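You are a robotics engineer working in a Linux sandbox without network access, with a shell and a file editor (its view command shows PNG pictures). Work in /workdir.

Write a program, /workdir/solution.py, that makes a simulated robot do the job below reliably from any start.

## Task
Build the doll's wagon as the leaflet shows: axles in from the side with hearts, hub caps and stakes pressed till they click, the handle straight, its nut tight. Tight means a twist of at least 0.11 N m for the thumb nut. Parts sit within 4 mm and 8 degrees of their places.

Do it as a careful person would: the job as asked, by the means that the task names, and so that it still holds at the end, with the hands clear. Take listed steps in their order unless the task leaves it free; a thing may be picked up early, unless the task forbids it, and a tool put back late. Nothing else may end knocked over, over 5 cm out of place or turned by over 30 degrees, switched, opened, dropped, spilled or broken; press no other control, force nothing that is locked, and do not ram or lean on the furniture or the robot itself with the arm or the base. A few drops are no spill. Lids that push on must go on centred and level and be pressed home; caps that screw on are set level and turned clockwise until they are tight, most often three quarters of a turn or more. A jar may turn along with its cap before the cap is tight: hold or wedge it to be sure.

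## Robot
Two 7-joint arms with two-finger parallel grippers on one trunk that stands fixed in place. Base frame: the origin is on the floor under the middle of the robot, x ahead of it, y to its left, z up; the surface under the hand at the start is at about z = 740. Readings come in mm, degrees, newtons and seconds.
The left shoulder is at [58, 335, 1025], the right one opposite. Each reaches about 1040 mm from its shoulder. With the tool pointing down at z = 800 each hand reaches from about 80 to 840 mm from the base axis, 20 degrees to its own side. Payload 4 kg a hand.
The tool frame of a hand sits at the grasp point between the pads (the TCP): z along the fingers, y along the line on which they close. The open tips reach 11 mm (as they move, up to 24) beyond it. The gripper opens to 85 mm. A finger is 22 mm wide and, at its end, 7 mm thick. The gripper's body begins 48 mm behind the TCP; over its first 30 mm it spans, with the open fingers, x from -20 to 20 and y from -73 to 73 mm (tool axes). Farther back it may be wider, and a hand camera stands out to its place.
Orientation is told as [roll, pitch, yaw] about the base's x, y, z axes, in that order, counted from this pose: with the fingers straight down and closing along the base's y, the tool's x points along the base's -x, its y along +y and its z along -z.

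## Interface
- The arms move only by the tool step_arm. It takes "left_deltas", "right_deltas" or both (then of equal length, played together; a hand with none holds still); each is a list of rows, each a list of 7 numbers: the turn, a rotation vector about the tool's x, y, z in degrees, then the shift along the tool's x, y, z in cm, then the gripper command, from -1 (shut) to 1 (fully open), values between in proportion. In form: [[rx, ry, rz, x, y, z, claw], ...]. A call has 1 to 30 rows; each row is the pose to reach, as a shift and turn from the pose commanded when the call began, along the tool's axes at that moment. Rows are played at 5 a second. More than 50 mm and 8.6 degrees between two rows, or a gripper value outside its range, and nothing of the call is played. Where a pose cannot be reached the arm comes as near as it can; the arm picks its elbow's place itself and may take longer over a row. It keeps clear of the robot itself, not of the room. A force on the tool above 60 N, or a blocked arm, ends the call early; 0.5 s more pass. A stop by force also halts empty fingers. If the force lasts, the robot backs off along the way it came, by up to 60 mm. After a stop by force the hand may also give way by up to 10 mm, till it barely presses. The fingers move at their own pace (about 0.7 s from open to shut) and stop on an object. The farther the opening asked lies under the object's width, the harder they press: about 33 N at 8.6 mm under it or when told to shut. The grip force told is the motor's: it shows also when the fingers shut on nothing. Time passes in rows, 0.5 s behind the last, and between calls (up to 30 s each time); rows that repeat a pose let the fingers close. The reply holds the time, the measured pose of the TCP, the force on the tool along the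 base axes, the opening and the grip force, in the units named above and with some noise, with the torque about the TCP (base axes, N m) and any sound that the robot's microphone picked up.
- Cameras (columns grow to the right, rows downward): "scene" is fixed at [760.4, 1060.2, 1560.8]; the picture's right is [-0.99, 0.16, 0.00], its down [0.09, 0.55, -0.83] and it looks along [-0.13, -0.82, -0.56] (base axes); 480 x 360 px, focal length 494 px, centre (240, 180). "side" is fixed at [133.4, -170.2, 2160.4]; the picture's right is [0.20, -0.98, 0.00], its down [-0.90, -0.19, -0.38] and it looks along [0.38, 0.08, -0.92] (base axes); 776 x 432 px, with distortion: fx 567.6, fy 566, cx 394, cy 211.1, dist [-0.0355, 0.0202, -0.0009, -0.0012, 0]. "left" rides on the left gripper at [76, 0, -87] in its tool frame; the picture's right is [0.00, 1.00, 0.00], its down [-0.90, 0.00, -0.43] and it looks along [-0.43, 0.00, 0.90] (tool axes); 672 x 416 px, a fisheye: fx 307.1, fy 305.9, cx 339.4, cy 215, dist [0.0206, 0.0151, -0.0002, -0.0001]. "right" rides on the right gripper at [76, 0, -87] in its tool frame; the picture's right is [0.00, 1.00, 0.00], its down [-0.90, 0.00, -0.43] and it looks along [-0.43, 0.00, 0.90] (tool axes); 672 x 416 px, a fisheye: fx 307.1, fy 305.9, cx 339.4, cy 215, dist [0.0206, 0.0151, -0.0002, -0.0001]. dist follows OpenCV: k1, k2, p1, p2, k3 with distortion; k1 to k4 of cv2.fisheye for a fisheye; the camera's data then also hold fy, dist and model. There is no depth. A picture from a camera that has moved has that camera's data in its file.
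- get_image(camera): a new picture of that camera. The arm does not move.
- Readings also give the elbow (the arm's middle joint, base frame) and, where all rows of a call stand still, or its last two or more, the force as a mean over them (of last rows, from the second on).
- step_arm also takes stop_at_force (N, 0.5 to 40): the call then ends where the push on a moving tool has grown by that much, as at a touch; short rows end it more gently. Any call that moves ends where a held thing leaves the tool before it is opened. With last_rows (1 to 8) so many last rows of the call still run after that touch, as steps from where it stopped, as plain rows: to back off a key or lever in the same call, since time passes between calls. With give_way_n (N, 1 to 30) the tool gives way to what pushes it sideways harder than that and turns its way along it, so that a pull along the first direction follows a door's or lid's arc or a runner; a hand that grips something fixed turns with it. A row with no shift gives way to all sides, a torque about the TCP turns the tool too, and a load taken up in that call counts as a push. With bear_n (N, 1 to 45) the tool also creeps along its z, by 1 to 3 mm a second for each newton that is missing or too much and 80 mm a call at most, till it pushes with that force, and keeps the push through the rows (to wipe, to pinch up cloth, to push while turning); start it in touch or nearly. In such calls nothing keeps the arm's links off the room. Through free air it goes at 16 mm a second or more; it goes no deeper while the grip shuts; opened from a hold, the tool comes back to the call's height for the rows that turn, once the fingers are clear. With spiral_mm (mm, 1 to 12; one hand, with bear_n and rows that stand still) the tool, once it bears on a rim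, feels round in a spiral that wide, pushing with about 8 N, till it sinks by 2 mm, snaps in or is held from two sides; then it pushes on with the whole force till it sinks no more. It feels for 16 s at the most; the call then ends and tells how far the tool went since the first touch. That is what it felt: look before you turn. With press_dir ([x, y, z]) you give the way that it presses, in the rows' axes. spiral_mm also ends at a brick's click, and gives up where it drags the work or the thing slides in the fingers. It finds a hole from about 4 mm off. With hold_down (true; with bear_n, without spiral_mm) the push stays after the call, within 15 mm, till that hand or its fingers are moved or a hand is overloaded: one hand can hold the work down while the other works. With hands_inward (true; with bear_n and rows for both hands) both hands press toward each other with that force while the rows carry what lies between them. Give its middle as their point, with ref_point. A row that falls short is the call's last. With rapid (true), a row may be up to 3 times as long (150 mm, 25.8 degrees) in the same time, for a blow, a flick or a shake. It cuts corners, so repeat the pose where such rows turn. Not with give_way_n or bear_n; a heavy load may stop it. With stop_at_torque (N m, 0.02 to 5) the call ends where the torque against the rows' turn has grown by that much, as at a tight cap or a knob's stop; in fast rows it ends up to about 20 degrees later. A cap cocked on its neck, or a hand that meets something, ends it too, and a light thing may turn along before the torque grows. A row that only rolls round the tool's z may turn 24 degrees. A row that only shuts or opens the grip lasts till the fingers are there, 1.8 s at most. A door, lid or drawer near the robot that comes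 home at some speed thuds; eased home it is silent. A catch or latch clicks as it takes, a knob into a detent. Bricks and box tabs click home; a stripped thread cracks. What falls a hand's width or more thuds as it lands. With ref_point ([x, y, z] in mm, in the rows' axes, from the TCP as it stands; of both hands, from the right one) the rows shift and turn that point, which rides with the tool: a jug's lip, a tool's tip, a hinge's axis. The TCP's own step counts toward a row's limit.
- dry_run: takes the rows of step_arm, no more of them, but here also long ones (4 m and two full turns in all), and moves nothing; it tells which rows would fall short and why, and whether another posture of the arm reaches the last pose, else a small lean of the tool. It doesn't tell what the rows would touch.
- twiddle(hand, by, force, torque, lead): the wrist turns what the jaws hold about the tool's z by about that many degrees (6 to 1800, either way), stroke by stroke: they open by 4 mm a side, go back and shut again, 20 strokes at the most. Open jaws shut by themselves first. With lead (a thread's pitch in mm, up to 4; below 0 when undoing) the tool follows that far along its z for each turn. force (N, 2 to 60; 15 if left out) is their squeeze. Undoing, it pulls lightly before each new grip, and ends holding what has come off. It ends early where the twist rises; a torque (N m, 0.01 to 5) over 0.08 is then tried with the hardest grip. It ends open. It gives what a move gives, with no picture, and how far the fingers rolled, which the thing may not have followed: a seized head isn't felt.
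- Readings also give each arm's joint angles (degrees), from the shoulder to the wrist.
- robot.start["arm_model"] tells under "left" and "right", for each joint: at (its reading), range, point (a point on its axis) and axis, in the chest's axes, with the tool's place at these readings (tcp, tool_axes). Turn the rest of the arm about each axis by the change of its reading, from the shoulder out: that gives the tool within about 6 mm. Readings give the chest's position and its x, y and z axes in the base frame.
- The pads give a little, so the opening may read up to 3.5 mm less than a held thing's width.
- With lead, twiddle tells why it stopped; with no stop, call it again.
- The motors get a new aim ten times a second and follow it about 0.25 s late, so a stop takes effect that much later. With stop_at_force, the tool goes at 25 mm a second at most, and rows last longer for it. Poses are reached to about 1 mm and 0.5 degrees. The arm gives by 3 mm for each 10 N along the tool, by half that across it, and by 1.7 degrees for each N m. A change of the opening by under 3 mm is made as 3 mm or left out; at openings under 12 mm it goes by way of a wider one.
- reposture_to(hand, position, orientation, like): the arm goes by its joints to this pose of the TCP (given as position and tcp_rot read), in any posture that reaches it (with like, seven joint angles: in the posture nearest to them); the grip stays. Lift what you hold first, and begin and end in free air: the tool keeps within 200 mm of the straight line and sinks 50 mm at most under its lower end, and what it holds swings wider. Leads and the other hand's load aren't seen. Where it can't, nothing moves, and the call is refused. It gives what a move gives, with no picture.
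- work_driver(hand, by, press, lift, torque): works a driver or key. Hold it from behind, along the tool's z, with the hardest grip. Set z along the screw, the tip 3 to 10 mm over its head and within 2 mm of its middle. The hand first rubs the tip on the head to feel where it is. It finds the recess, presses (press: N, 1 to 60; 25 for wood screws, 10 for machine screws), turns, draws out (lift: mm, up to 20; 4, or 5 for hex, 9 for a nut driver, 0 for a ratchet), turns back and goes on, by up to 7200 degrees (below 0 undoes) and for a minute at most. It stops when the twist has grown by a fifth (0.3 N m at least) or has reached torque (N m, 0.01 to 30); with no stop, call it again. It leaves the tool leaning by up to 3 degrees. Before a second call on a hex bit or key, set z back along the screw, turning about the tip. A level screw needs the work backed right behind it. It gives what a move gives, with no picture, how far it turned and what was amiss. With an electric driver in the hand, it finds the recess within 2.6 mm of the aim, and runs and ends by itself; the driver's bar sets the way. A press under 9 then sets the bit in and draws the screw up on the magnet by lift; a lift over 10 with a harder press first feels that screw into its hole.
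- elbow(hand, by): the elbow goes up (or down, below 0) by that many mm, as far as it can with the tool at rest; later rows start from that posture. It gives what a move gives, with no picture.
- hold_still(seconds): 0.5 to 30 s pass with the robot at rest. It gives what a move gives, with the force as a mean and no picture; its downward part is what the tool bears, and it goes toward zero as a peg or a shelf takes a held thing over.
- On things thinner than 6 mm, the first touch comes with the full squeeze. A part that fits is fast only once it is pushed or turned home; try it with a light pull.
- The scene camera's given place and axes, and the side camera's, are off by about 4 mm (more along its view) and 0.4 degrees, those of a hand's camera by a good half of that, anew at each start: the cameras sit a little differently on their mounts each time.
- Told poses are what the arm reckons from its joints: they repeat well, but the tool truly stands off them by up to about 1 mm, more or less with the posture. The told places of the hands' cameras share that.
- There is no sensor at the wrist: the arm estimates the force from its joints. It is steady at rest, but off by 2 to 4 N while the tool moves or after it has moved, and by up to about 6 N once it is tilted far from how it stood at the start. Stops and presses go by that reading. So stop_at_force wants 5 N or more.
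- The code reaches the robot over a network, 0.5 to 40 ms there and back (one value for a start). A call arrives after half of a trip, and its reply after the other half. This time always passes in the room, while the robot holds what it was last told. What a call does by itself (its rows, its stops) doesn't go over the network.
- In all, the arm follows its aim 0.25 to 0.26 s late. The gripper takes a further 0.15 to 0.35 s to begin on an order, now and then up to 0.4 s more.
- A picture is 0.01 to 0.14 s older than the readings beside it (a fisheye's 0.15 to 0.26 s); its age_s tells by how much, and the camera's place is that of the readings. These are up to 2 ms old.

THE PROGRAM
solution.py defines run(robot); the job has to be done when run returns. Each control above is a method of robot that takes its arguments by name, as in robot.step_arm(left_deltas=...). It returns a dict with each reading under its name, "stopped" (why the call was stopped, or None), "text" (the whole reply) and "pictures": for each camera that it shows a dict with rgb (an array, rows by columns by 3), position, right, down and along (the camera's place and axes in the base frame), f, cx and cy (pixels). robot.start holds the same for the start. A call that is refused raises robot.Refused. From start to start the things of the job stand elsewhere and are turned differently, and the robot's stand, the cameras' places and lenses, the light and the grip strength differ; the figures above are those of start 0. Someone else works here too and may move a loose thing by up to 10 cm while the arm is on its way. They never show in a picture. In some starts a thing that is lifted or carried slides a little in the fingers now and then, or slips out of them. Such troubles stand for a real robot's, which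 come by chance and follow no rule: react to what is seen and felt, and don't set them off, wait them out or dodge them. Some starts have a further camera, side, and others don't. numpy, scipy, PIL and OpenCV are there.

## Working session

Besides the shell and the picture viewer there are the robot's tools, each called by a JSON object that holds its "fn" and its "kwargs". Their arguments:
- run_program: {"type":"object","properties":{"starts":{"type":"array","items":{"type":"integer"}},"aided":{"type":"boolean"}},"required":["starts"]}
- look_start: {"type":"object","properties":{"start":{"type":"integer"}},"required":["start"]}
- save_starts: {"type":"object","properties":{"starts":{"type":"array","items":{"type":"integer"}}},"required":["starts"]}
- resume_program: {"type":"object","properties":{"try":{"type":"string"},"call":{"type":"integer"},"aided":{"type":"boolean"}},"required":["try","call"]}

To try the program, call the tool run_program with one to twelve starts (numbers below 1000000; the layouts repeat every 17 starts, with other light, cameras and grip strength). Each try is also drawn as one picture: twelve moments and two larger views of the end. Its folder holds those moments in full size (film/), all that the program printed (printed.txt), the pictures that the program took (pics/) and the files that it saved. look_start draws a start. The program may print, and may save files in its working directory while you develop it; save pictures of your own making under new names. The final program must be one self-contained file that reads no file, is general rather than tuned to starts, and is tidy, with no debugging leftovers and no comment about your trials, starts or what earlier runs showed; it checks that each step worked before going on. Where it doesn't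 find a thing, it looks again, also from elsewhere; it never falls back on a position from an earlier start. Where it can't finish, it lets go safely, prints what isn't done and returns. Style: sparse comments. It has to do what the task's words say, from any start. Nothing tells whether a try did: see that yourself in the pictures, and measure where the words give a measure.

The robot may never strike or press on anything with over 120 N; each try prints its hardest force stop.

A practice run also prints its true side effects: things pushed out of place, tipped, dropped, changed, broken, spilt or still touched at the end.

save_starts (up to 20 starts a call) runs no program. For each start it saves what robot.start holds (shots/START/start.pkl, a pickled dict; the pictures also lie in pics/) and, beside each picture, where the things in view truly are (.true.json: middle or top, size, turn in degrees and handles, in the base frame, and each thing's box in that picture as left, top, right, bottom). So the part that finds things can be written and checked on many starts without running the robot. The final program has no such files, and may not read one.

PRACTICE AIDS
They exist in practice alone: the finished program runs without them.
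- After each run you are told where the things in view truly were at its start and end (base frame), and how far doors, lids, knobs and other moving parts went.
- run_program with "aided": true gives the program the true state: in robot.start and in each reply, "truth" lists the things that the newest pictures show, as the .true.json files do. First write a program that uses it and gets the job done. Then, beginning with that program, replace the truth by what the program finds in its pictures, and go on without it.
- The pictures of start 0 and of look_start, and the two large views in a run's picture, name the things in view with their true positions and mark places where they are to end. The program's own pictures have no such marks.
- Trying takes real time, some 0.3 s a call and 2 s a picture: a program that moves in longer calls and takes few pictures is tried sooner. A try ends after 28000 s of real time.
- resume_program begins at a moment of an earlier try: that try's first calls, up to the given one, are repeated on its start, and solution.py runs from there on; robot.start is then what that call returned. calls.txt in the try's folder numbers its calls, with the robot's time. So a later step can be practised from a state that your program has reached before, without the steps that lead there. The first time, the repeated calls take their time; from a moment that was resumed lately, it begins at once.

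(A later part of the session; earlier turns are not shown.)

{"fn": "run_program", "kwargs": {"starts": [2041,2043,2047,2048,2049,2050,2051,2052]}}

```text
start 2041: the program ran to its end; ended at 2768 s after 1543 calls; force stops 0; side effects: none; picture: runs/057_start2041/film.png
truly, at the start (base frame, mm): doll wagon body middle [597.0, 20.0, 768.0], turned 89.0 degrees; wagon axle middle [670.0, 280.0, 761.0], turned 145.0 degrees; wagon wheel middle [490.0, 409.0, 774.0], turned -79.0 degrees; wagon wheel middle [505.0, 331.0, 774.0], turned -79.0 degrees; wagon axle middle [706.0, 255.0, 761.0], turned 145.0 degrees; wagon wheel middle [545.0, 420.0, 774.0], turned -79.0 degrees; wagon wheel middle [560.0, 342.0, 774.0], turned -79.0 degrees; long side rail middle [583.0, -206.0, 745.0], turned -164.0 degrees; short end rail middle [755.0, -287.0, 745.0], turned -91.0 degrees; long side rail middle [637.0, -397.0, 745.0], turned 87.0 degrees; short end rail middle [476.0, -309.0, 745.0], turned -179.0 degrees; wagon handle middle [871.0, -280.0, 744.0], turned 64.0 degrees; hub cap middle [805.0, 355.0, 746.0], turned -116.0 degrees; hub cap middle [691.0, -5.0, 746.0], turned -49.0 degrees; corner stake middle [674.0, -160.0, 748.0], turned -121.0 degrees; corner stake middle [699.0, -251.0, 748.0], turned 141.0 degrees
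truly, at the end (base frame, mm): doll wagon body middle [507.0, -101.0, 782.0], turned 81.0 degrees; wagon axle middle [494.0, -198.0, 767.0], turned 81.0 degrees; wagon wheel middle [430.0, -188.0, 768.0], turned -100.0 degrees; wagon wheel middle [554.0, -208.0, 768.0], turned -99.0 degrees; wagon axle middle [513.0, -76.0, 767.0], turned 81.0 degrees; wagon wheel middle [573.0, -86.0, 768.0], turned 81.0 degrees; wagon wheel middle [448.0, -66.0, 768.0], turned -100.0 degrees; long side rail middle [461.0, -129.0, 827.0], turned -99.0 degrees; short end rail middle [515.0, -50.0, 837.0], turned 171.0 degrees; long side rail middle [542.0, -143.0, 827.0], turned -99.0 degrees; short end rail middle [488.0, -222.0, 837.0], turned 171.0 degrees; wagon handle middle [530.0, 44.0, 784.0], turned 82.0 degrees; hub cap middle [435.0, -64.0, 767.0], turned 81.0 degrees; hub cap middle [416.0, -185.0, 767.0], turned 81.0 degrees; corner stake middle [474.0, -44.0, 826.0], turned 95.0 degrees; corner stake middle [529.0, -229.0, 826.0], turned 71.0 degrees
front hub cap: the fingers missed the cap
left: [] 2742

start 2043: the program ran to its end; ended at 2865 s after 1562 calls; force stops 0; side effects: none; picture: runs/057_start2043/film.png
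truly, at the start (base frame, mm): doll wagon body middle [605.0, 49.0, 768.0], turned 90.0 degrees; wagon axle middle [700.0, 371.0, 761.0], turned -175.0 degrees; wagon wheel middle [501.0, 398.0, 774.0], turned -103.0 degrees; wagon wheel middle [484.0, 320.0, 774.0], turned -103.0 degrees; wagon axle middle [744.0, 375.0, 761.0], turned -175.0 degrees; wagon wheel middle [556.0, 386.0, 774.0], turned -103.0 degrees; wagon wheel middle [538.0, 308.0, 774.0], turned -103.0 degrees; long side rail middle [540.0, -224.0, 745.0], turned 8.0 degrees; short end rail middle [651.0, -372.0, 745.0], turned -147.0 degrees; long side rail middle [554.0, -300.0, 745.0], turned 178.0 degrees; short end rail middle [706.0, -192.0, 745.0], turned 61.0 degrees; wagon handle middle [416.0, 49.0, 744.0], turned 28.0 degrees; hub cap middle [689.0, 163.0, 746.0], turned -18.0 degrees; hub cap middle [506.0, 198.0, 746.0], turned -82.0 degrees; corner stake middle [691.0, 228.0, 748.0], turned -6.0 degrees; corner stake middle [438.0, 179.0, 748.0], turned 131.0 degrees
truly, at the end (base frame, mm): doll wagon body middle [512.0, -97.0, 782.0], turned 79.0 degrees; wagon axle middle [494.0, -194.0, 767.0], turned -101.0 degrees; wagon wheel middle [555.0, -206.0, 768.0], turned 80.0 degrees; wagon wheel middle [430.0, -182.0, 768.0], turned -102.0 degrees; wagon axle middle [517.0, -72.0, 767.0], turned 79.0 degrees; wagon wheel middle [577.0, -84.0, 768.0], turned 79.0 degrees; wagon wheel middle [454.0, -60.0, 768.0], turned -101.0 degrees; long side rail middle [464.0, -124.0, 827.0], turned 79.0 degrees; short end rail middle [521.0, -48.0, 837.0], turned 169.0 degrees; long side rail middle [546.0, -140.0, 827.0], turned 79.0 degrees; short end rail middle [488.0, -217.0, 837.0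], turned 169.0 degrees; wagon handle middle [540.0, 48.0, 784.0], turned 79.0 degrees; hub cap middle [416.0, -179.0, 767.0], turned 79.0 degrees; hub cap middle [439.0, -57.0, 767.0], turned -101.0 degrees; corner stake middle [480.0, -39.0, 826.0], turned -28.0 degrees; corner stake middle [447.0, -210.0, 826.0], turned 49.0 degrees
front axle: something slipped from the left hand
front hub cap: something slipped from the left hand
left: [] 2840

start 2047: the program ran to its end; ended at 2770 s after 1365 calls; force stops 0; side effects: none; picture: runs/057_start2047/film.png
truly, at the start (base frame, mm): doll wagon body middle [615.0, -187.0, 768.0], turned 84.0 degrees; wagon axle middle [617.0, 181.0, 761.0], turned 151.0 degrees; wagon wheel middle [440.0, 129.0, 774.0], turned -116.0 degrees; wagon wheel middle [404.0, 57.0, 774.0], turned -116.0 degrees; wagon axle middle [655.0, 159.0, 761.0], turned 151.0 degrees; wagon wheel middle [490.0, 104.0, 774.0], turned -116.0 degrees; wagon wheel middle [455.0, 33.0, 774.0], turned -116.0 degrees; long side rail middle [608.0, -408.0, 745.0], turned -9.0 degrees; short end rail middle [746.0, -374.0, 745.0], turned -95.0 degrees; long side rail middle [662.0, -603.0, 745.0], turned 105.0 degrees; short end rail middle [855.0, -483.0, 745.0], turned 36.0 degrees; wagon handle middle [406.0, -194.0, 744.0], turned -73.0 degrees; hub cap middle [517.0, -113.0, 746.0], turned -39.0 degrees; hub cap middle [737.0, 255.0, 746.0], turned 3.0 degrees; corner stake middle [702.0, -1.0, 748.0], turned -15.0 degrees; corner stake middle [497.0, -258.0, 748.0], turned -80.0 degrees
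truly, at the end (base frame, mm): doll wagon body middle [498.0, -140.0, 782.0], turned 70.0 degrees; wagon axle middle [507.0, -116.0, 767.0], turned 70.0 degrees; wagon wheel middle [565.0, -137.0, 768.0], turned -111.0 degrees; wagon wheel middle [405.0, -210.0, 768.0], turned -111.0 degrees; wagon axle middle [466.0, -232.0, 767.0], turned 70.0 degrees; wagon wheel middle [525.0, -253.0, 768.0], turned 71.0 degrees; wagon wheel middle [446.0, -93.0, 768.0], turned -110.0 degrees; long side rail middle [525.0, -187.0, 827.0], turned 70.0 degrees; short end rail middle [456.0, -255.0, 837.0], turned -20.0 degrees; long side rail middle [447.0, -159.0, 827.0], turned 70.0 degrees; short end rail middle [516.0, -92.0, 837.0], turned -19.0 degrees; wagon handle middle [548.0, -1.0, 784.0], turned 71.0 degrees; hub cap middle [391.0, -205.0, 767.0], turned 70.0 degrees; hub cap middle [433.0, -88.0, 767.0], turned 70.0 degrees; corner stake middle [476.0, -78.0, 826.0], turned -36.0 degrees; corner stake middle [417.0, -241.0, 826.0], turned -81.0 degrees
front rail: something slipped from the right hand
front rail: something slipped from the right hand
front rail: the fingers missed the short rail
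front rail: something slipped from the right hand
left: [] 2741

start 2048: the program ran to its end; ended at 2660 s after 1342 calls; force stops 0; side effects: none; picture: runs/057_start2048/film.png
truly, at the start (base frame, mm): doll wagon body middle [619.0, -58.0, 768.0], turned 90.0 degrees; wagon axle middle [674.0, 248.0, 761.0], turned -180.0 degrees; wagon wheel middle [515.0, 249.0, 774.0], turned -69.0 degrees; wagon wheel middle [544.0, 174.0, 774.0], turned -69.0 degrees; wagon axle middle [718.0, 248.0, 761.0], turned -180.0 degrees; wagon wheel middle [567.0, 269.0, 774.0], turned -69.0 degrees; wagon wheel middle [596.0, 194.0, 774.0], turned -69.0 degrees; long side rail middle [568.0, -344.0, 745.0], turned -4.0 degrees; short end rail middle [808.0, -457.0, 745.0], turned 53.0 degrees; long side rail middle [560.0, -390.0, 745.0], turned 1.0 degrees; short end rail middle [567.0, -463.0, 745.0], turned -24.0 degrees; wagon handle middle [397.0, -133.0, 744.0], turned 21.0 degrees; hub cap middle [755.0, 349.0, 746.0], turned 111.0 degrees; hub cap middle [724.0, 101.0, 746.0], turned -13.0 degrees; corner stake middle [482.0, 95.0, 748.0], turned 139.0 degrees; corner stake middle [698.0, -220.0, 748.0], turned 151.0 degrees
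truly, at the end (base frame, mm): doll wagon body middle [495.0, -115.0, 782.0], turned 69.0 degrees; wagon axle middle [463.0, -207.0, 767.0], turned 69.0 degrees; wagon wheel middle [402.0, -183.0, 768.0], turned -112.0 degrees; wagon wheel middle [446.0, -67.0, 768.0], turned -111.0 degrees; wagon axle middle [507.0, -91.0, 767.0], turned 69.0 degrees; wagon wheel middle [562.0, -113.0, 768.0], turned 69.0 degrees; wagon wheel middle [520.0, -228.0, 768.0], turned 70.0 degrees; long side rail middle [522.0, -163.0, 827.0], turned 69.0 degrees; short end rail middle [514.0, -67.0, 837.0], turned -20.0 degrees; long side rail middle [444.0, -133.0, 827.0], turned -111.0 degrees; short end rail middle [452.0, -229.0, 837.0], turned -21.0 degrees; wagon handle middle [547.0, 23.0, 784.0], turned 71.0 degrees; hub cap middle [389.0, -179.0, 767.0], turned 69.0 degrees; corner stake middle [491.0, -245.0, 826.0], turned -50.0 degrees; corner stake middle [413.0, -215.0, 826.0], turned 55.0 degrees; corner stake middle [553.0, -82.0, 826.0], turned -50.0 degrees
front axle: the fingers missed the body
rear rail: something slipped from the right hand
front rail: something slipped from the right hand
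handle: something slipped from the left hand
left: [] 2637

start 2049: the program ran to its end; ended at 2785 s after 1421 calls; force stops 0; side effects: none; picture: runs/057_start2049/film.png
truly, at the start (base frame, mm): doll wagon body middle [587.0, -76.0, 768.0], turned 89.0 degrees; wagon axle middle [673.0, 170.0, 761.0], turned -176.0 degrees; wagon wheel middle [549.0, 201.0, 774.0], turned -95.0 degrees; wagon wheel middle [542.0, 122.0, 774.0], turned -95.0 degrees; wagon axle middle [717.0, 173.0, 761.0], turned -176.0 degrees; wagon wheel middle [605.0, 197.0, 774.0], turned -95.0 degrees; wagon wheel middle [598.0, 117.0, 774.0], turned -95.0 degrees; long side rail middle [566.0, -486.0, 745.0], turned 3.0 degrees; short end rail middle [751.0, -364.0, 745.0], turned -87.0 degrees; long side rail middle [595.0, -442.0, 745.0], turned 0.0 degrees; short end rail middle [873.0, -392.0, 745.0], turned 86.0 degrees; wagon handle middle [677.0, -310.0, 744.0], turned -81.0 degrees; hub cap middle [420.0, 129.0, 746.0], turned -39.0 degrees; hub cap middle [862.0, 179.0, 746.0], turned -38.0 degrees; corner stake middle [690.0, -165.0, 748.0], turned 90.0 degrees; corner stake middle [908.0, -388.0, 748.0], turned 80.0 degrees
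truly, at the end (base frame, mm): doll wagon body middle [471.0, -138.0, 782.0], turned 78.0 degrees; wagon axle middle [453.0, -234.0, 767.0], turned -102.0 degrees; wagon wheel middle [389.0, -221.0, 768.0], turned -102.0 degrees; wagon wheel middle [537.0, -126.0, 768.0], turned -102.0 degrees; wagon axle middle [478.0, -113.0, 767.0], turned 78.0 degrees; wagon wheel middle [414.0, -99.0, 768.0], turned -102.0 degrees; wagon wheel middle [513.0, -247.0, 768.0], turned -101.0 degrees; long side rail middle [504.0, -182.0, 827.0], turned -102.0 degrees; short end rail middle [446.0, -257.0, 837.0], turned -12.0 degrees; long side rail middle [424.0, -164.0, 827.0], turned -102.0 degrees; short end rail middle [482.0, -89.0, 837.0], turned 168.0 degrees; wagon handle middle [502.0, 7.0, 784.0], turned 79.0 degrees; hub cap middle [401.0, -97.0, 767.0], turned -102.0 degrees; hub cap middle [376.0, -218.0, 767.0], turned -102.0 degrees; corner stake middle [405.0, -250.0, 826.0], turned -43.0 degrees; corner stake middle [487.0, -267.0, 826.0], turned 94.0 degrees
front hub cap: the cap is not where it was
turning the wagon over: something slipped from the left hand
rear right stake: something slipped from the right hand
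front rail: the fingers missed the short rail
left: [] 2761

start 2050: the program ran to its end; ended at 2685 s after 1323 calls; force stops 0; side effects: none; picture: runs/057_start2050/film.png
truly, at the start (base frame, mm): doll wagon body middle [616.0, -53.0, 768.0], turned 91.0 degrees; wagon axle middle [656.0, 201.0, 761.0], turned 165.0 degrees; wagon wheel middle [526.0, 277.0, 774.0], turned -89.0 degrees; wagon wheel middle [528.0, 197.0, 774.0], turned -89.0 degrees; wagon axle middle [698.0, 190.0, 761.0], turned 165.0 degrees; wagon wheel middle [582.0, 278.0, 774.0], turned -89.0 degrees; wagon wheel middle [584.0, 198.0, 774.0], turned -89.0 degrees; long side rail middle [567.0, -395.0, 745.0], turned 1.0 degrees; short end rail middle [839.0, -437.0, 745.0], turned -21.0 degrees; long side rail middle [442.0, -483.0, 745.0], turned 9.0 degrees; short end rail middle [647.0, -525.0, 745.0], turned -124.0 degrees; wagon handle middle [456.0, -235.0, 744.0], turned -154.0 degrees; hub cap middle [807.0, 164.0, 746.0], turned 170.0 degrees; hub cap middle [443.0, 203.0, 746.0], turned -60.0 degrees; corner stake middle [549.0, -340.0, 748.0], turned -141.0 degrees; corner stake middle [462.0, -8.0, 748.0], turned -136.0 degrees
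truly, at the end (base frame, mm): doll wagon body middle [491.0, -112.0, 782.0], turned 79.0 degrees; wagon axle middle [498.0, -86.0, 767.0], turned 79.0 degrees; wagon wheel middle [557.0, -98.0, 768.0], turned -100.0 degrees; wagon wheel middle [410.0, -195.0, 768.0], turned -101.0 degrees; wagon axle middle [474.0, -207.0, 767.0], turned 79.0 degrees; wagon wheel middle [535.0, -219.0, 768.0], turned -101.0 degrees; wagon wheel middle [434.0, -74.0, 768.0], turned -100.0 degrees; long side rail middle [524.0, -156.0, 827.0], turned 79.0 degrees; short end rail middle [500.0, -61.0, 837.0], turned 169.0 degrees; long side rail middle [444.0, -139.0, 827.0], turned 79.0 degrees; short end rail middle [467.0, -231.0, 837.0], turned 169.0 degrees; wagon handle middle [518.0, 33.0, 784.0], turned 80.0 degrees; hub cap middle [396.0, -193.0, 767.0], turned -101.0 degrees; hub cap middle [420.0, -72.0, 767.0], turned 79.0 degrees; corner stake middle [542.0, -70.0, 826.0], turned -57.0 degrees; corner stake middle [509.0, -240.0, 826.0], turned 95.0 degrees
turning the wagon over: something slipped from the left hand
turning the wagon over: something slipped from the right hand
rear rail: the short rail is not where it was
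rear rail: something slipped from the right hand
left: [] 2660

start 2051: the program ran to its end; ended at 2487 s after 1215 calls; force stops 0; side effects: none; picture: runs/057_start2051/film.png
truly, at the start (base frame, mm): doll wagon body middle [582.0, -157.0, 768.0], turned 90.0 degrees; wagon axle middle [692.0, 185.0, 761.0], turned 168.0 degrees; wagon wheel middle [546.0, 224.0, 774.0], turned -99.0 degrees; wagon wheel middle [534.0, 145.0, 774.0], turned -99.0 degrees; wagon axle middle [735.0, 176.0, 761.0], turned 168.0 degrees; wagon wheel middle [601.0, 216.0, 774.0], turned -99.0 degrees; wagon wheel middle [589.0, 137.0, 774.0], turned -99.0 degrees; long side rail middle [870.0, -474.0, 745.0], turned -101.0 degrees; short end rail middle [691.0, -238.0, 745.0], turned -82.0 degrees; long side rail middle [548.0, -533.0, 745.0], turned -10.0 degrees; short end rail middle [729.0, -388.0, 745.0], turned -97.0 degrees; wagon handle middle [483.0, -398.0, 744.0], turned -11.0 degrees; hub cap middle [557.0, 38.0, 746.0], turned 33.0 degrees; hub cap middle [676.0, -127.0, 746.0], turned 39.0 degrees; corner stake middle [642.0, -404.0, 748.0], turned 158.0 degrees; corner stake middle [800.0, -403.0, 748.0], turned -55.0 degrees
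truly, at the end (base frame, mm): doll wagon body middle [484.0, -112.0, 782.0], turned 90.0 degrees; wagon axle middle [484.0, -87.0, 767.0], turned 90.0 degrees; wagon wheel middle [546.0, -87.0, 768.0], turned -90.0 degrees; wagon wheel middle [420.0, -210.0, 768.0], turned -91.0 degrees; wagon axle middle [486.0, -210.0, 767.0], turned -90.0 degrees; wagon wheel middle [546.0, -211.0, 768.0], turned -90.0 degrees; wagon wheel middle [421.0, -86.0, 768.0], turned -91.0 degrees; long side rail middle [442.0, -148.0, 827.0], turned 90.0 degrees; short end rail middle [484.0, -62.0, 837.0], turned 180.0 degrees; long side rail middle [526.0, -148.0, 827.0], turned 90.0 degrees; short end rail middle [484.0, -234.0, 837.0], turned 0.0 degrees; wagon handle middle [483.0, 35.0, 784.0], turned 91.0 degrees; hub cap middle [405.0, -86.0, 767.0], turned 90.0 degrees; hub cap middle [407.0, -210.0, 767.0], turned 90.0 degrees; corner stake middle [525.0, -235.0, 826.0], turned -91.0 degrees; corner stake middle [526.0, -61.0, 826.0], turned -46.0 degrees
right rail: something slipped from the right hand
left: [] 2463

start 2052: the program ran to its end; ended at 3023 s after 1525 calls; force stops 0; side effects: none; picture: runs/057_start2052/film.png
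truly, at the start (base frame, mm): doll wagon body middle [655.0, -101.0, 768.0], turned 90.0 degrees; wagon axle middle [699.0, 207.0, 761.0], turned -179.0 degrees; wagon wheel middle [532.0, 195.0, 774.0], turned -73.0 degrees; wagon wheel middle [555.0, 119.0, 774.0], turned -73.0 degrees; wagon axle middle [743.0, 208.0, 761.0], turned -179.0 degrees; wagon wheel middle [585.0, 211.0, 774.0], turned -73.0 degrees; wagon wheel middle [609.0, 135.0, 774.0], turned -73.0 degrees; long side rail middle [645.0, -387.0, 745.0], turned 0.0 degrees; short end rail middle [541.0, -286.0, 745.0], turned -105.0 degrees; long side rail middle [767.0, -512.0, 745.0], turned -140.0 degrees; short end rail middle [597.0, -536.0, 745.0], turned 149.0 degrees; wagon handle middle [706.0, -332.0, 744.0], turned 5.0 degrees; hub cap middle [553.0, -103.0, 746.0], turned -32.0 degrees; hub cap middle [762.0, 43.0, 746.0], turned -166.0 degrees; corner stake middle [803.0, -25.0, 748.0], turned 74.0 degrees; corner stake middle [796.0, -277.0, 748.0], turned -28.0 degrees
truly, at the end (base frame, mm): doll wagon body middle [450.0, -163.0, 782.0], turned 71.0 degrees; wagon axle middle [420.0, -257.0, 767.0], turned -109.0 degrees; wagon wheel middle [478.0, -277.0, 768.0], turned -108.0 degrees; wagon wheel middle [517.0, -159.0, 768.0], turned -109.0 degrees; wagon axle middle [461.0, -140.0, 767.0], turned 71.0 degrees; wagon wheel middle [399.0, -119.0, 768.0], turned 71.0 degrees; wagon wheel middle [358.0, -235.0, 768.0], turned 70.0 degrees; long side rail middle [478.0, -211.0, 827.0], turned 71.0 degrees; short end rail middle [466.0, -115.0, 837.0], turned -19.0 degrees; long side rail middle [400.0, -183.0, 827.0], turned 71.0 degrees; short end rail middle [411.0, -279.0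, 837.0], turned -20.0 degrees; wagon handle middle [496.0, -23.0, 784.0], turned 73.0 degrees; hub cap middle [345.0, -231.0, 767.0], turned -109.0 degrees; hub cap middle [386.0, -114.0, 767.0], turned -109.0 degrees; corner stake middle [450.0, -293.0, 826.0], turned 86.0 degrees; corner stake middle [427.0, -101.0, 826.0], turned -63.0 degrees
front right stake: the fingers missed the stake
handle: the fingers met something at the handle
thumb nut: the wagon is not where it was
thumb nut: the handle is not where it was
thumb nut: the handle is not where it was
thumb nut: the handle is not where it was
left: [] 2998
```

```bash
cd /workdir && ls runs/057_start2052 | head -30; ls dev; grep -l leant runs/057*/log.txt; ./lg 057_start2052 'TROUBLE|STEP (handle|thumb|last)' 200 | tail -20
```

```text
calls.txt
film
film.png
fits
log.txt
mark_1016.pkl
mark_1078.pkl
mark_1140.pkl
mark_1159.pkl
mark_1218.pkl
mark_1278.pkl
mark_1333.pkl
mark_1477.pkl
mark_215.pkl
mark_295.pkl
mark_367.pkl
mark_413.pkl
mark_468.pkl
mark_521.pkl
mark_579.pkl
mark_614.pkl
mark_650.pkl
mark_713.pkl
mark_742.pkl
mark_813.pkl
mark_833.pkl
mark_857.pkl
mark_86.pkl
mark_891.pkl
mark_945.pkl
ba.py
base0.py
cal.pkl
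cal2.pkl
drops.py
feat.py
fing.py
m2.py
m3.py
maps.py
meas.py
mock.py
off.py
s_ins.py
sub.py
t1.py
t2.py
t3.py
t4.py
t5.py
t6.py
t7.py
t8.py
t9.py
t_axle.py
t_axle.sh
t_cover.py
t_elbow.py
t_lies.py
t_play.py
things0.pkl
things4.pkl
things9.pkl
wrap.py
x1.py
x2.py
x3.py
x4.py
x5.py
xlib.py
y1.py
y2.py
y3.py
y4.py
y5.py
[727 1360s] TROUBLE the fingers missed the stake ['fetch:1482', 'move_aside:1426', 'g:2239', 'take:1316', 'reach:1310']
[1016 1886s] STEP handle
[1053 1956s] TROUBLE the fingers met something at the handle ['fetch_for:1899', 'fetch:1479', 'g:2239', 'take:1316', 'reach:1305']
[1078 2000s] STEP handle
[1140 2124s] STEP thumb nut
[1147 2137s] TROUBLE the wagon is not where it was ['_att:2259', 'attempt:2110', 'fit_nut:1991', 'see_handle:1972', 'see_body:1623']
[1159 2163s] STEP thumb nut
[1190 2224s] TROUBLE the handle is not where it was ['_att:2259', 'attempt:2110', 'fit_nut:1996', 'hold_handle:1984', 'reach:1297']
[1218 2263s] STEP thumb nut
[1252 2320s] TROUBLE the handle is not where it was ['_att:2259', 'attempt:2110', 'fit_nut:1996', 'hold_handle:1984', 'reach:1297']
[1278 2355s] STEP thumb nut
[1312 2412s] TROUBLE the handle is not where it was ['_att:2259', 'attempt:2110', 'fit_nut:1996', 'hold_handle:1984', 'reach:1297']
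[1333 2442s] STEP thumb nut
[1477 2921s] STEP last check
```

View /workdir/runs/057_start2052/film.png

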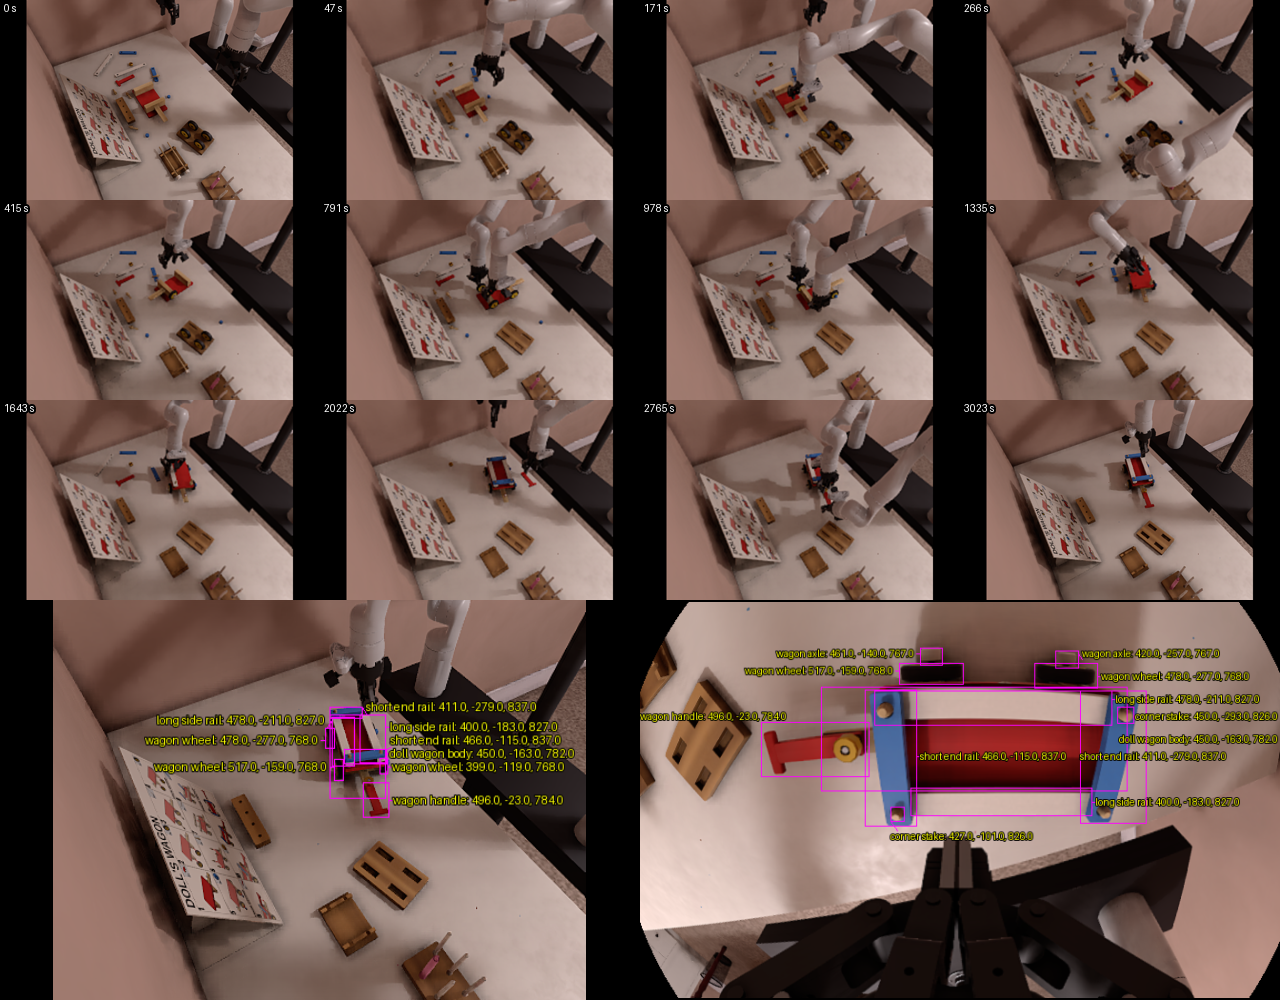

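```bash
cd /workdir && H=90 W=190 ./tr 057_start2052 1078 1192; cat lg tr
```

```text
1078 fit#160 recognise handle ok moved [ 0.2 0. -0.6] at [ 291.1 -103.1 743.9] 
1078 STEP handle
1083 fit#161 see_body body on - q=0.81 ok moved [ 0.2 -0.4 -0. ] [-0. -0. 0.] 
1083 fit#162 sits long rail on body q=0.99 ok moved [-0. -0.1 0.6] [-0.8 -0. 0.1] 
1083 fit#163 sits long rail on body q=0.98 ok moved [-0. -0.6 -0.3] [ 0. 0.1 -0.1] 
1083 fit#164 sits short rail on body q=0.98 ok moved [ 0. -0.5 -0.4] [ 0.3 0.5 -0.1] 
1083 fit#165 sits short rail on body q=0.93 ok moved [ 1.1 -0.1 -2.5] [ 2.5 -0.7 0.5] 
1083 > take left handle [ 291.1 -103.1 743.9] slant 179 at [49.9 -0.4 26.3] open 36 pen 0.0
1091 fit#167 reach handle on - q=0.98 ok moved [ 2.2 0.7 -0. ] [ 0. -0. 0.] 
1096 > set_down left handle [ 293.6 -102.3 804.4]
1104 fit#168 leave handle on - q=0.97 ok moved [ 0.2 0.1 -0. ] [ 0. -0. 0.] 
1104 > take left handle [290.2 -99.6 744.5] slant 145 at [ 6.9 -0. 27.9] open 36 pen 0.9
1115 fit#170 reach handle on - q=0.94 ok moved [-0.3 0.3 -0. ] [-0. 0. 0.1] 
1120 > present left handle [289.5 -99.5 804.6]
1128 fit#172 in_hand handle 2 snug final [-0.4 0.6 -0.3] q=0.58/0.59 gain 1 snug [-0.1 0.3 -0.6] slid [ 0. 0.4 -0.9] -0.1 was now 
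1135 step_ l 12 [498. -32.8 829.7] w 22.0 F [ 0.5 -1.6 0.2] f5   row 8 FORCE
1140 STEP thumb nut
1147 fit#173 see_body body on - q=0.24 FAIL moved [-1.7 -6. 0. ] [0. 0. 3.4] 
1147 fit#174 recognise body FAIL moved [0. 0. 0.] at [ 457.7 -138.4 781.8] 
1147 TROUBLE the wagon is not where it was see_handle:1972 see_body:1623
1147 > tidy_up
1147 > locate body [ 457.7 -138.4 781.8]
1159 fit#175 recognise body ok moved [ -8.8 -29. -0. ] at [ 448.9 -167.3 781.8] 
1159 STEP thumb nut
1164 fit#176 see_body body on - q=0.67 ok moved [-0.1 -0. -0. ] [0. 0. 0.3] 
1164 fit#177 see_handle handle on body q=0.78 ok moved [-1.1 -1.1 -3.5] [-0.2 2.9 -3.8] 
1170 fit#178 see_body body on - q=0.64 ok moved [-1.6 0.2 0. ] [ 0. 0. -0.1] 
1170 fit#179 sits long rail on body q=0.99 ok moved [-0. -0. 0.9] [-1. -0.2 -0.1] 
1170 fit#180 sits long rail on body q=1.00 ok moved [-0. -1.4 -0.7] [ 0.1 0.1 -0.2] 
1170 fit#181 sits short rail on body q=0.94 ok moved [-0.3 -1.2 -0.4] [ 0.7 -0.1 -0.3] 
1170 fit#182 sits short rail on body q=0.95 ok moved [ 1.3 -1.4 -2.8] [ 2.5 -2.2 0.3] 
1170 > take right nut [ 624.9 -428.3 747.1] slant 180 at [-0. 0. 31.1] open 38 pen 0.0
1177 fit#184 reach nut on - q=0.97 ok moved [ 0. -0.2 0. ] [ 0. -0. 0.3] 
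1190 fit#185 reach handle on body q=0.92 ok moved [-4.8 -3.6 3.8] [ 0.3 1.3 -0. ] 
1190 TROUBLE the handle is not where it was hold_handle:1984 reach:1297
1190 > tidy_up
1190 > set_down right nut [ 625. -428.5 806.6]
#!/bin/bash
# lg run [pattern]: compact log
f=$(ls -d /workdir/runs/$1* | head -1)/log.txt
sed -e 's/ q \[[^]]*\]//' -e 's/  */ /g' -e "s/{'stopped in row[^}]*}//" -e 's/the force on the tool changed by as much as was asked.*/FORCE/' $f | grep -E "${2:-.}" | cut -c1-${3:-170}
#!/bin/bash
# tr run from to : trace between call numbers
./lg $1 'fit#|TROUBLE|> |FORCE|STEP|INJ|left the' 999 | awk -v a=$2 -v b=$3 '{n=substr($1,2)+0} n>=a && n<=b' | grep -v "${SKIP:-doubt.*ok}" | sed -e "s/\['.*'\([a-z_]*:[0-9]*\)', '\([a-z_]*:[0-9]*\)'\]/\1 \2/; s/^\[\([0-9]*\) [0-9]*s\]/\1/; s/{'stop_at_force': \([0-9]*\)}/f\1/; s/stopped in//; s/(.* hand): //" | cut -c1-${W:-150} | head -${H:-40}
```

```bash
cd /workdir && ./lg 057_start2052 . 210 | awk '{n=substr($1,2)+0} n>=1128 && n<=1141' ; ./lg 057_start2052 'see_handle|reach handle|see_body' 150 | tail -16; grep -h "reach handle on body" runs/05[4-7]*/log.txt | sed 's/  */ /g' | cut -c1-120 | awk '{$1="";$2="";$3="";print}' | head -40
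```

```text
[1128 2084s] fit#171 doubt body q=0.84 ok moved [ 0.5 -0.1 -0. ] [-0. 0. -0.2] 
[1128 2084s] fit#172 in_hand handle 2 snug final [-0.4 0.6 -0.3] q=0.58/0.59 gain 1 snug [-0.1 0.3 -0.6] slid [ 0. 0.4 -0.9] -0.1 was now 
[1129 2087s] step_ r 3 [ 523.3 -103.3 928.2] w 0.0 F [0.4 0.2 0.3] 
[1130 2089s] step_ r 7 [ 463.1 -169.2 896. ] w 0.0 F [2.3 0.9 0.4] 
[1131 2091s] step_ r 6 [ 426.8 -218.5 888.6] w 0.0 F [ 2.4 -0.1 -0.1] 
[1132 2092s] step_ r 6 [ 426.9 -218.9 837.5] w 0.0 F [0.6 0.3 0.5] 
[1133 2095s] step_ r 9 [ 427.6 -218.6 832.9] w 0.0 F [-1.7 -0.1 13.5] 
[1134 2096s] step_ l 4 [498.5 -33.2 833.5] w 22.0 F [ 1.2 -2. -1.1] 
[1135 2098s] step_ l 12 [498. -32.8 829.7] w 22.0 F [ 0.5 -1.6 0.2] {'stop_at_force': 5}  stopped in row 8 (left hand): FORCE
[1136 2117s] step_ l 3 [482.2 -64.4 805.8] w 22.0 F [ 1.6 -1.1 -0.1] {'bear_n': 8, 'spiral_mm': 4} {'the left tool went since the first touch': [-8.9, -12.5, -0.3], 'stopped in row 3 (left hand)': 'it sank and 
[1137 2118s] step_ l 4 [482.2 -64.1 806.9] w 22.0 F [ 1.5 -1.3 -2.6] {'stop_at_force': 6} 
[1138 2120s] step_ l 3 [482.2 -64.1 806.9] w 36.4 F [ 1.5 -1.3 -2.6] 
[1139 2122s] step_ l 6 [495.7 -28.9 860.4] w 36.4 F [ 1.1 -2.3 -3.1] 
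[1140 2124s] step_ r 8 [ 427.8 -219.1 894.3] w 0.0 F [ 0.8 0.5 -0.9] 
[1140 2124s] MARK 1140 real 1297 cpu 118
[1140 2124s] STEP thumb nut
[1141 2126s] step_ r 9 [ 370.6 -359.6 1008.1] w 0.0 F [-1.4 0.7 -0.4] 
[1252 2320s] fit#198 reach handle on body q=0.95 ok moved [-4.9 -4. 3.1] [ 0.1 0.1 -1.1] 
[1264 2337s] fit#200 see_body body on - q=0.64 ok moved [-0.2 -0.3 0. ] [-0. 0. 0.1] 
[1287 2370s] fit#202 see_body body on - q=0.67 ok moved [ 2.1 -0.4 -0. ] [-0. -0. -0.4] 
[1287 2370s] fit#203 see_handle handle on body q=0.82 ok moved [-1.2 -0.4 -2.5] [-0.1 4.5 -2.9] 
[1293 2381s] fit#204 see_body body on - q=0.65 ok moved [-1.8 0.7 -0. ] [0. 0. 0.4] 
[1312 2412s] fit#211 reach handle on body q=0.89 ok moved [-4.9 -3.8 3.2] [ 0.2 -0.5 -1.1] 
[1319 2424s] fit#212 see_body body on - q=0.66 ok moved [-0.2 -0.3 0. ] [-0. 0. -0.] 
[1342 2457s] fit#214 see_body body on - q=0.68 ok moved [ 2.3 -0.3 -0. ] [-0. -0. -0.3] 
[1342 2457s] fit#215 see_handle handle on body q=0.80 ok moved [-1.4 -0.5 -2.8] [-0.1 3.7 -3. ] 
[1348 2469s] fit#216 see_body body on - q=0.63 ok moved [-2. 0.5 0. ] [-0. 0. 0.4] 
[1389 2540s] fit#226 reach handle on body q=0.93 ok moved [-4.4 -4. 3.5] [ 0.2 0.2 -0.8] 
[1480 2925s] fit#230 see_body body on - q=0.78 ok moved [-3.3 2.6 -0. ] [-0. -0. -1.9] 
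[1500 2971s] fit#232 see_body body on - q=0.79 ok moved [ 2.6 -1.1 -0. ] [ 0. -0. -0.7] 
[1513 2998s] fit#233 see_body body on - q=0.78 ok moved [ 0.7 0.2 -0. ] [-0. -0. 0.7] 
[1520 3011s] fit#238 see_body body on - q=0.82 ok moved [ 1.7 -0.8 -0. ] [ 0. -0. 0.2] 
[1525 3023s] fit#239 see_body body on - q=0.79 ok moved [-1.6 0.5 -0. ] [ 0. -0. -0.1] 
   reach handle on body q=0.96 ok moved [-3.9 -0.5 2.9] [0.2 1. 0.3]
   reach handle on body q=0.95 ok moved [-4.2 -0.9 2.6] [-0.2 1.3 -0.2]
   reach handle on body q=0.85 ok moved [-3.7 0.8 1.3] [-0.2 0.4 -0.1]
   reach handle on body q=0.98 ok moved [-3.9 -0.4 2.4] [0. 0.9 0. ]
   reach handle on body q=0.95 ok moved [-3.7 -0. 1.4] [-0.2 2.2 -0. ]
   reach handle on body q=0.90 ok moved [-3.3 0.9 -0.1] [-0.2 0.1 0. ]
   reach handle on body q=0.93 ok moved [-3.6 -0.3 2. ] [0.3 1.3 0.1]
   reach handle on body q=0.85 ok moved [-3.5 0.6 1.2] [-0.1 0.4 -0.1]
   reach handle on body q=0.99 ok moved [-4.4 -1.1 2.7] [-0. 1.1 -0.2]
   reach handle on body q=0.92 ok moved [-5.1 0.2 2.7] [-0. 0.7 0.1]
   reach handle on body q=0.97 ok moved [-5.4 -0.3 3. ] [-0.1 0.3 -0.6]
   reach handle on body q=0.90 ok moved [-3.6 -0.2 1.4] [ 0. -0.4 -0.1]
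   reach handle on body q=0.90 ok moved [-3.3 0.4 1.9] [-0. 0.8 0.2]
   reach handle on body q=0.97 ok moved [-3.6 -0.9 2.4] [0.1 1.4 0.1]
   reach handle on body q=0.90 ok moved [-3.9 -0.9 2.2] [-0. 0.8 -0.2]
   reach handle on body q=0.85 ok moved [-3.5 0.8 1.6] [-0.5 0.9 0.6]
   reach handle on body q=0.95 ok moved [-3.3 1.6 2.4] [ 0.3 1.8 -0.1]
   reach handle on body q=0.98 ok moved [-3.9 -1.1 2.6] [0.1 1. 0.1]
   reach handle on body q=0.99 ok moved [-2.9 -0.6 2. ] [-0.2 1.4 0.2]
   reach handle on body q=0.95 ok moved [-4.7 -0.9 2.7] [-0.1 0.4 -0.6]
   reach handle on body q=0.95 ok moved [-3.1 0.2 1.1] [0.1 0.8 0.2]
   reach handle on body q=0.92 ok moved [-4.8 -3.6 3.8] [ 0.3 1.3 -0. ]
   reach handle on body q=0.95 ok moved [-4.9 -4. 3.1] [ 0.1 0.1 -1.1]
   reach handle on body q=0.89 ok moved [-4.9 -3.8 3.2] [ 0.2 -0.5 -1.1]
   reach handle on body q=0.93 ok moved [-4.4 -4. 3.5] [ 0.2 0.2 -0.8]
```

```bash
cd /workdir && for s in 2049 2050 2047 2048 2041; do echo == $s; ./lg 057_start$s 'TROUBLE' 200; done; grep -h "spiral_mm" runs/05[4-7]*/log.txt | sed 's/  */ /g; s/ q \[[^]]*\]//' | cut -c1-330 | awk '{$1="";$2="";print}' | sed "s/{'bear_n': 8, 'spiral_mm': 4}//"
```

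```text
== 2049
[399 759s] TROUBLE the cap is not where it was ['slip_on:1828', 'fetch:1479', 'g:2239', 'take:1316', 'reach:1297']
[575 1072s] TROUBLE something slipped from the left hand ['build:2095', '_att:2259', 'attempt:2110', 'turn_over:1873', 'play:742']
[749 1385s] TROUBLE something slipped from the right hand ['take:1322', 'lift:1334', 'line:752', 'lines:749', 'play:742']
[1101 1980s] TROUBLE the fingers missed the short rail ['fetch:1482', 'move_aside:1426', 'g:2239', 'take:1316', 'reach:1310']
== 2050
[512 986s] TROUBLE something slipped from the left hand ['take:1322', 'lift:1334', 'line:752', 'lines:749', 'play:742']
[546 1051s] TROUBLE something slipped from the right hand ['move_aside:1427', 'g:2239', 'set_down:1345', 'travel:839', 'play:742']
[975 1834s] TROUBLE the short rail is not where it was ['fetch_for:1899', 'fetch:1479', 'g:2239', 'take:1316', 'reach:1297']
[1018 1899s] TROUBLE something slipped from the right hand ['g:2239', 'present:1656', 'both_views:1627', 'travel:839', 'play:742']
== 2047
[972 1831s] TROUBLE something slipped from the right hand ['g:2239', 'present:1656', 'both_views:1627', 'travel:839', 'play:742']
[1006 1889s] TROUBLE something slipped from the right hand ['take:1322', 'lift:1334', 'line:752', 'lines:749', 'play:742']
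[1041 1943s] TROUBLE the fingers missed the short rail ['fetch_for:1899', 'fetch:1479', 'g:2239', 'take:1316', 'reach:1310']
[1086 2017s] TROUBLE something slipped from the right hand ['g:2239', 'present:1656', 'both_views:1627', 'travel:839', 'play:742']
== 2048
[116 222s] TROUBLE the fingers missed the body ['stage:1610', 'bring:1369', 'g:2239', 'take:1316', 'reach:1310']
[953 1734s] TROUBLE something slipped from the right hand ['g:2239', 'present:1656', 'both_views:1627', 'travel:839', 'play:742']
[1025 1843s] TROUBLE something slipped from the right hand ['g:2239', 'present:1656', 'both_views:1627', 'travel:839', 'play:742']
[1095 1967s] TROUBLE something slipped from the left hand ['g:2239', 'present:1656', 'both_views:1627', 'travel:839', 'play:742']
== 2041
[497 825s] TROUBLE the fingers missed the cap ['slip_on:1828', 'fetch:1479', 'g:2239', 'take:1316', 'reach:1310']
  step_ l 3 [513.3 -21.2 804.5] w 22.1 F [-3.5 3. 7.5]  {'the left tool went since the first touch': [5.6, -4.9, -1.2]}
  step_ l 3 [528.2 -23.6 805. ] w 22.0 F [-3. 0.8 4. ]  {'the left tool went since the first touch': [-3.1, -0.7, -21.7], 'stopped in row 3 (left hand)': 'it sank and bears again, or is held from two sides; the commanded pose is now the measured one'} stopped in row 3 (left hand): it sank
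  step_ l 3 [478.8 -5.9 805.2] w 21.9 F [1.7 0.2 0. ]  {'the left tool went since the first touch': [-2.4, -1.5, -21.8], 'stopped in row 3 (left hand)': 'it sank and bears again, or is held from two sides; the commanded pose is now the measured one'} stopped in row 3 (left hand): it sank a
  step_ l 3 [506.6 -18.1 805.8] w 22.1 F [-0.1 -2.9 -0.8]  {'the left tool went since the first touch': [-2.0, -3.0, -21.7], 'stopped in row 3 (left hand)': 'it sank and bears again, or is held from two sides; the commanded pose is now the measured one'} stopped in row 3 (left hand): it sa
  step_ l 3 [527.3 24.6 805.3] w 22.1 F [ 1.5 -1.4 3.1]  {'the left tool went since the first touch': [1.3, -1.2, -21.8], 'stopped in row 3 (left hand)': 'it sank and bears again, or is held from two sides; the commanded pose is now the measured one'} stopped in row 3 (left hand): it sank
  step_ l 3 [505. -8.8 805.8] w 22.1 F [ 1.4 -0.8 1.9]  {'the left tool went since the first touch': [-4.1, 0.2, -22.1], 'stopped in row 3 (left hand)': 'it sank and bears again, or is held from two sides; the commanded pose is now the measured one'} stopped in row 3 (left hand): it sank a
  step_ l 3 [533.1 -11.7 784.1] w 22.1 F [-3.9 1.7 8.8]  {'the left tool went since the first touch': [4.5, -6.9, -2.8]}
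  step_ l 3 [521.7 -1.5 805.2] w 22.0 F [0.3 1.7 2.4]  {'the left tool went since the first touch': [-2.6, -4.4, -21.7], 'stopped in row 3 (left hand)': 'it sank and bears again, or is held from two sides; the commanded pose is now the measured one'} stopped in row 3 (left hand): it sank a
  step_ l 3 [528.3 -18.3 805.3] w 22.1 F [-1. -1. 2.2]  {'the left tool went since the first touch': [-4.0, 0.0, -21.7], 'stopped in row 3 (left hand)': 'it sank and bears again, or is held from two sides; the commanded pose is now the measured one'} stopped in row 3 (left hand): it sank a
  step_ l 3 [489.9 -35.4 805.2] w 22.0 F [2.4 1.4 2.5]  {'the left tool went since the first touch': [0.1, -1.3, -21.7], 'stopped in row 3 (left hand)': 'it sank and bears again, or is held from two sides; the commanded pose is now the measured one'} stopped in row 3 (left hand): it sank a
  step_ l 3 [482.2 -64.4 805.8] w 22.0 F [ 1.6 -1.1 -0.1]  {'the left tool went since the first touch': [-8.9, -12.5, -0.3], 'stopped in row 3 (left hand)': 'it sank and bears again, or is held from two sides; the commanded pose is now the measured one'} stopped in row 3 (left hand): it sa
```

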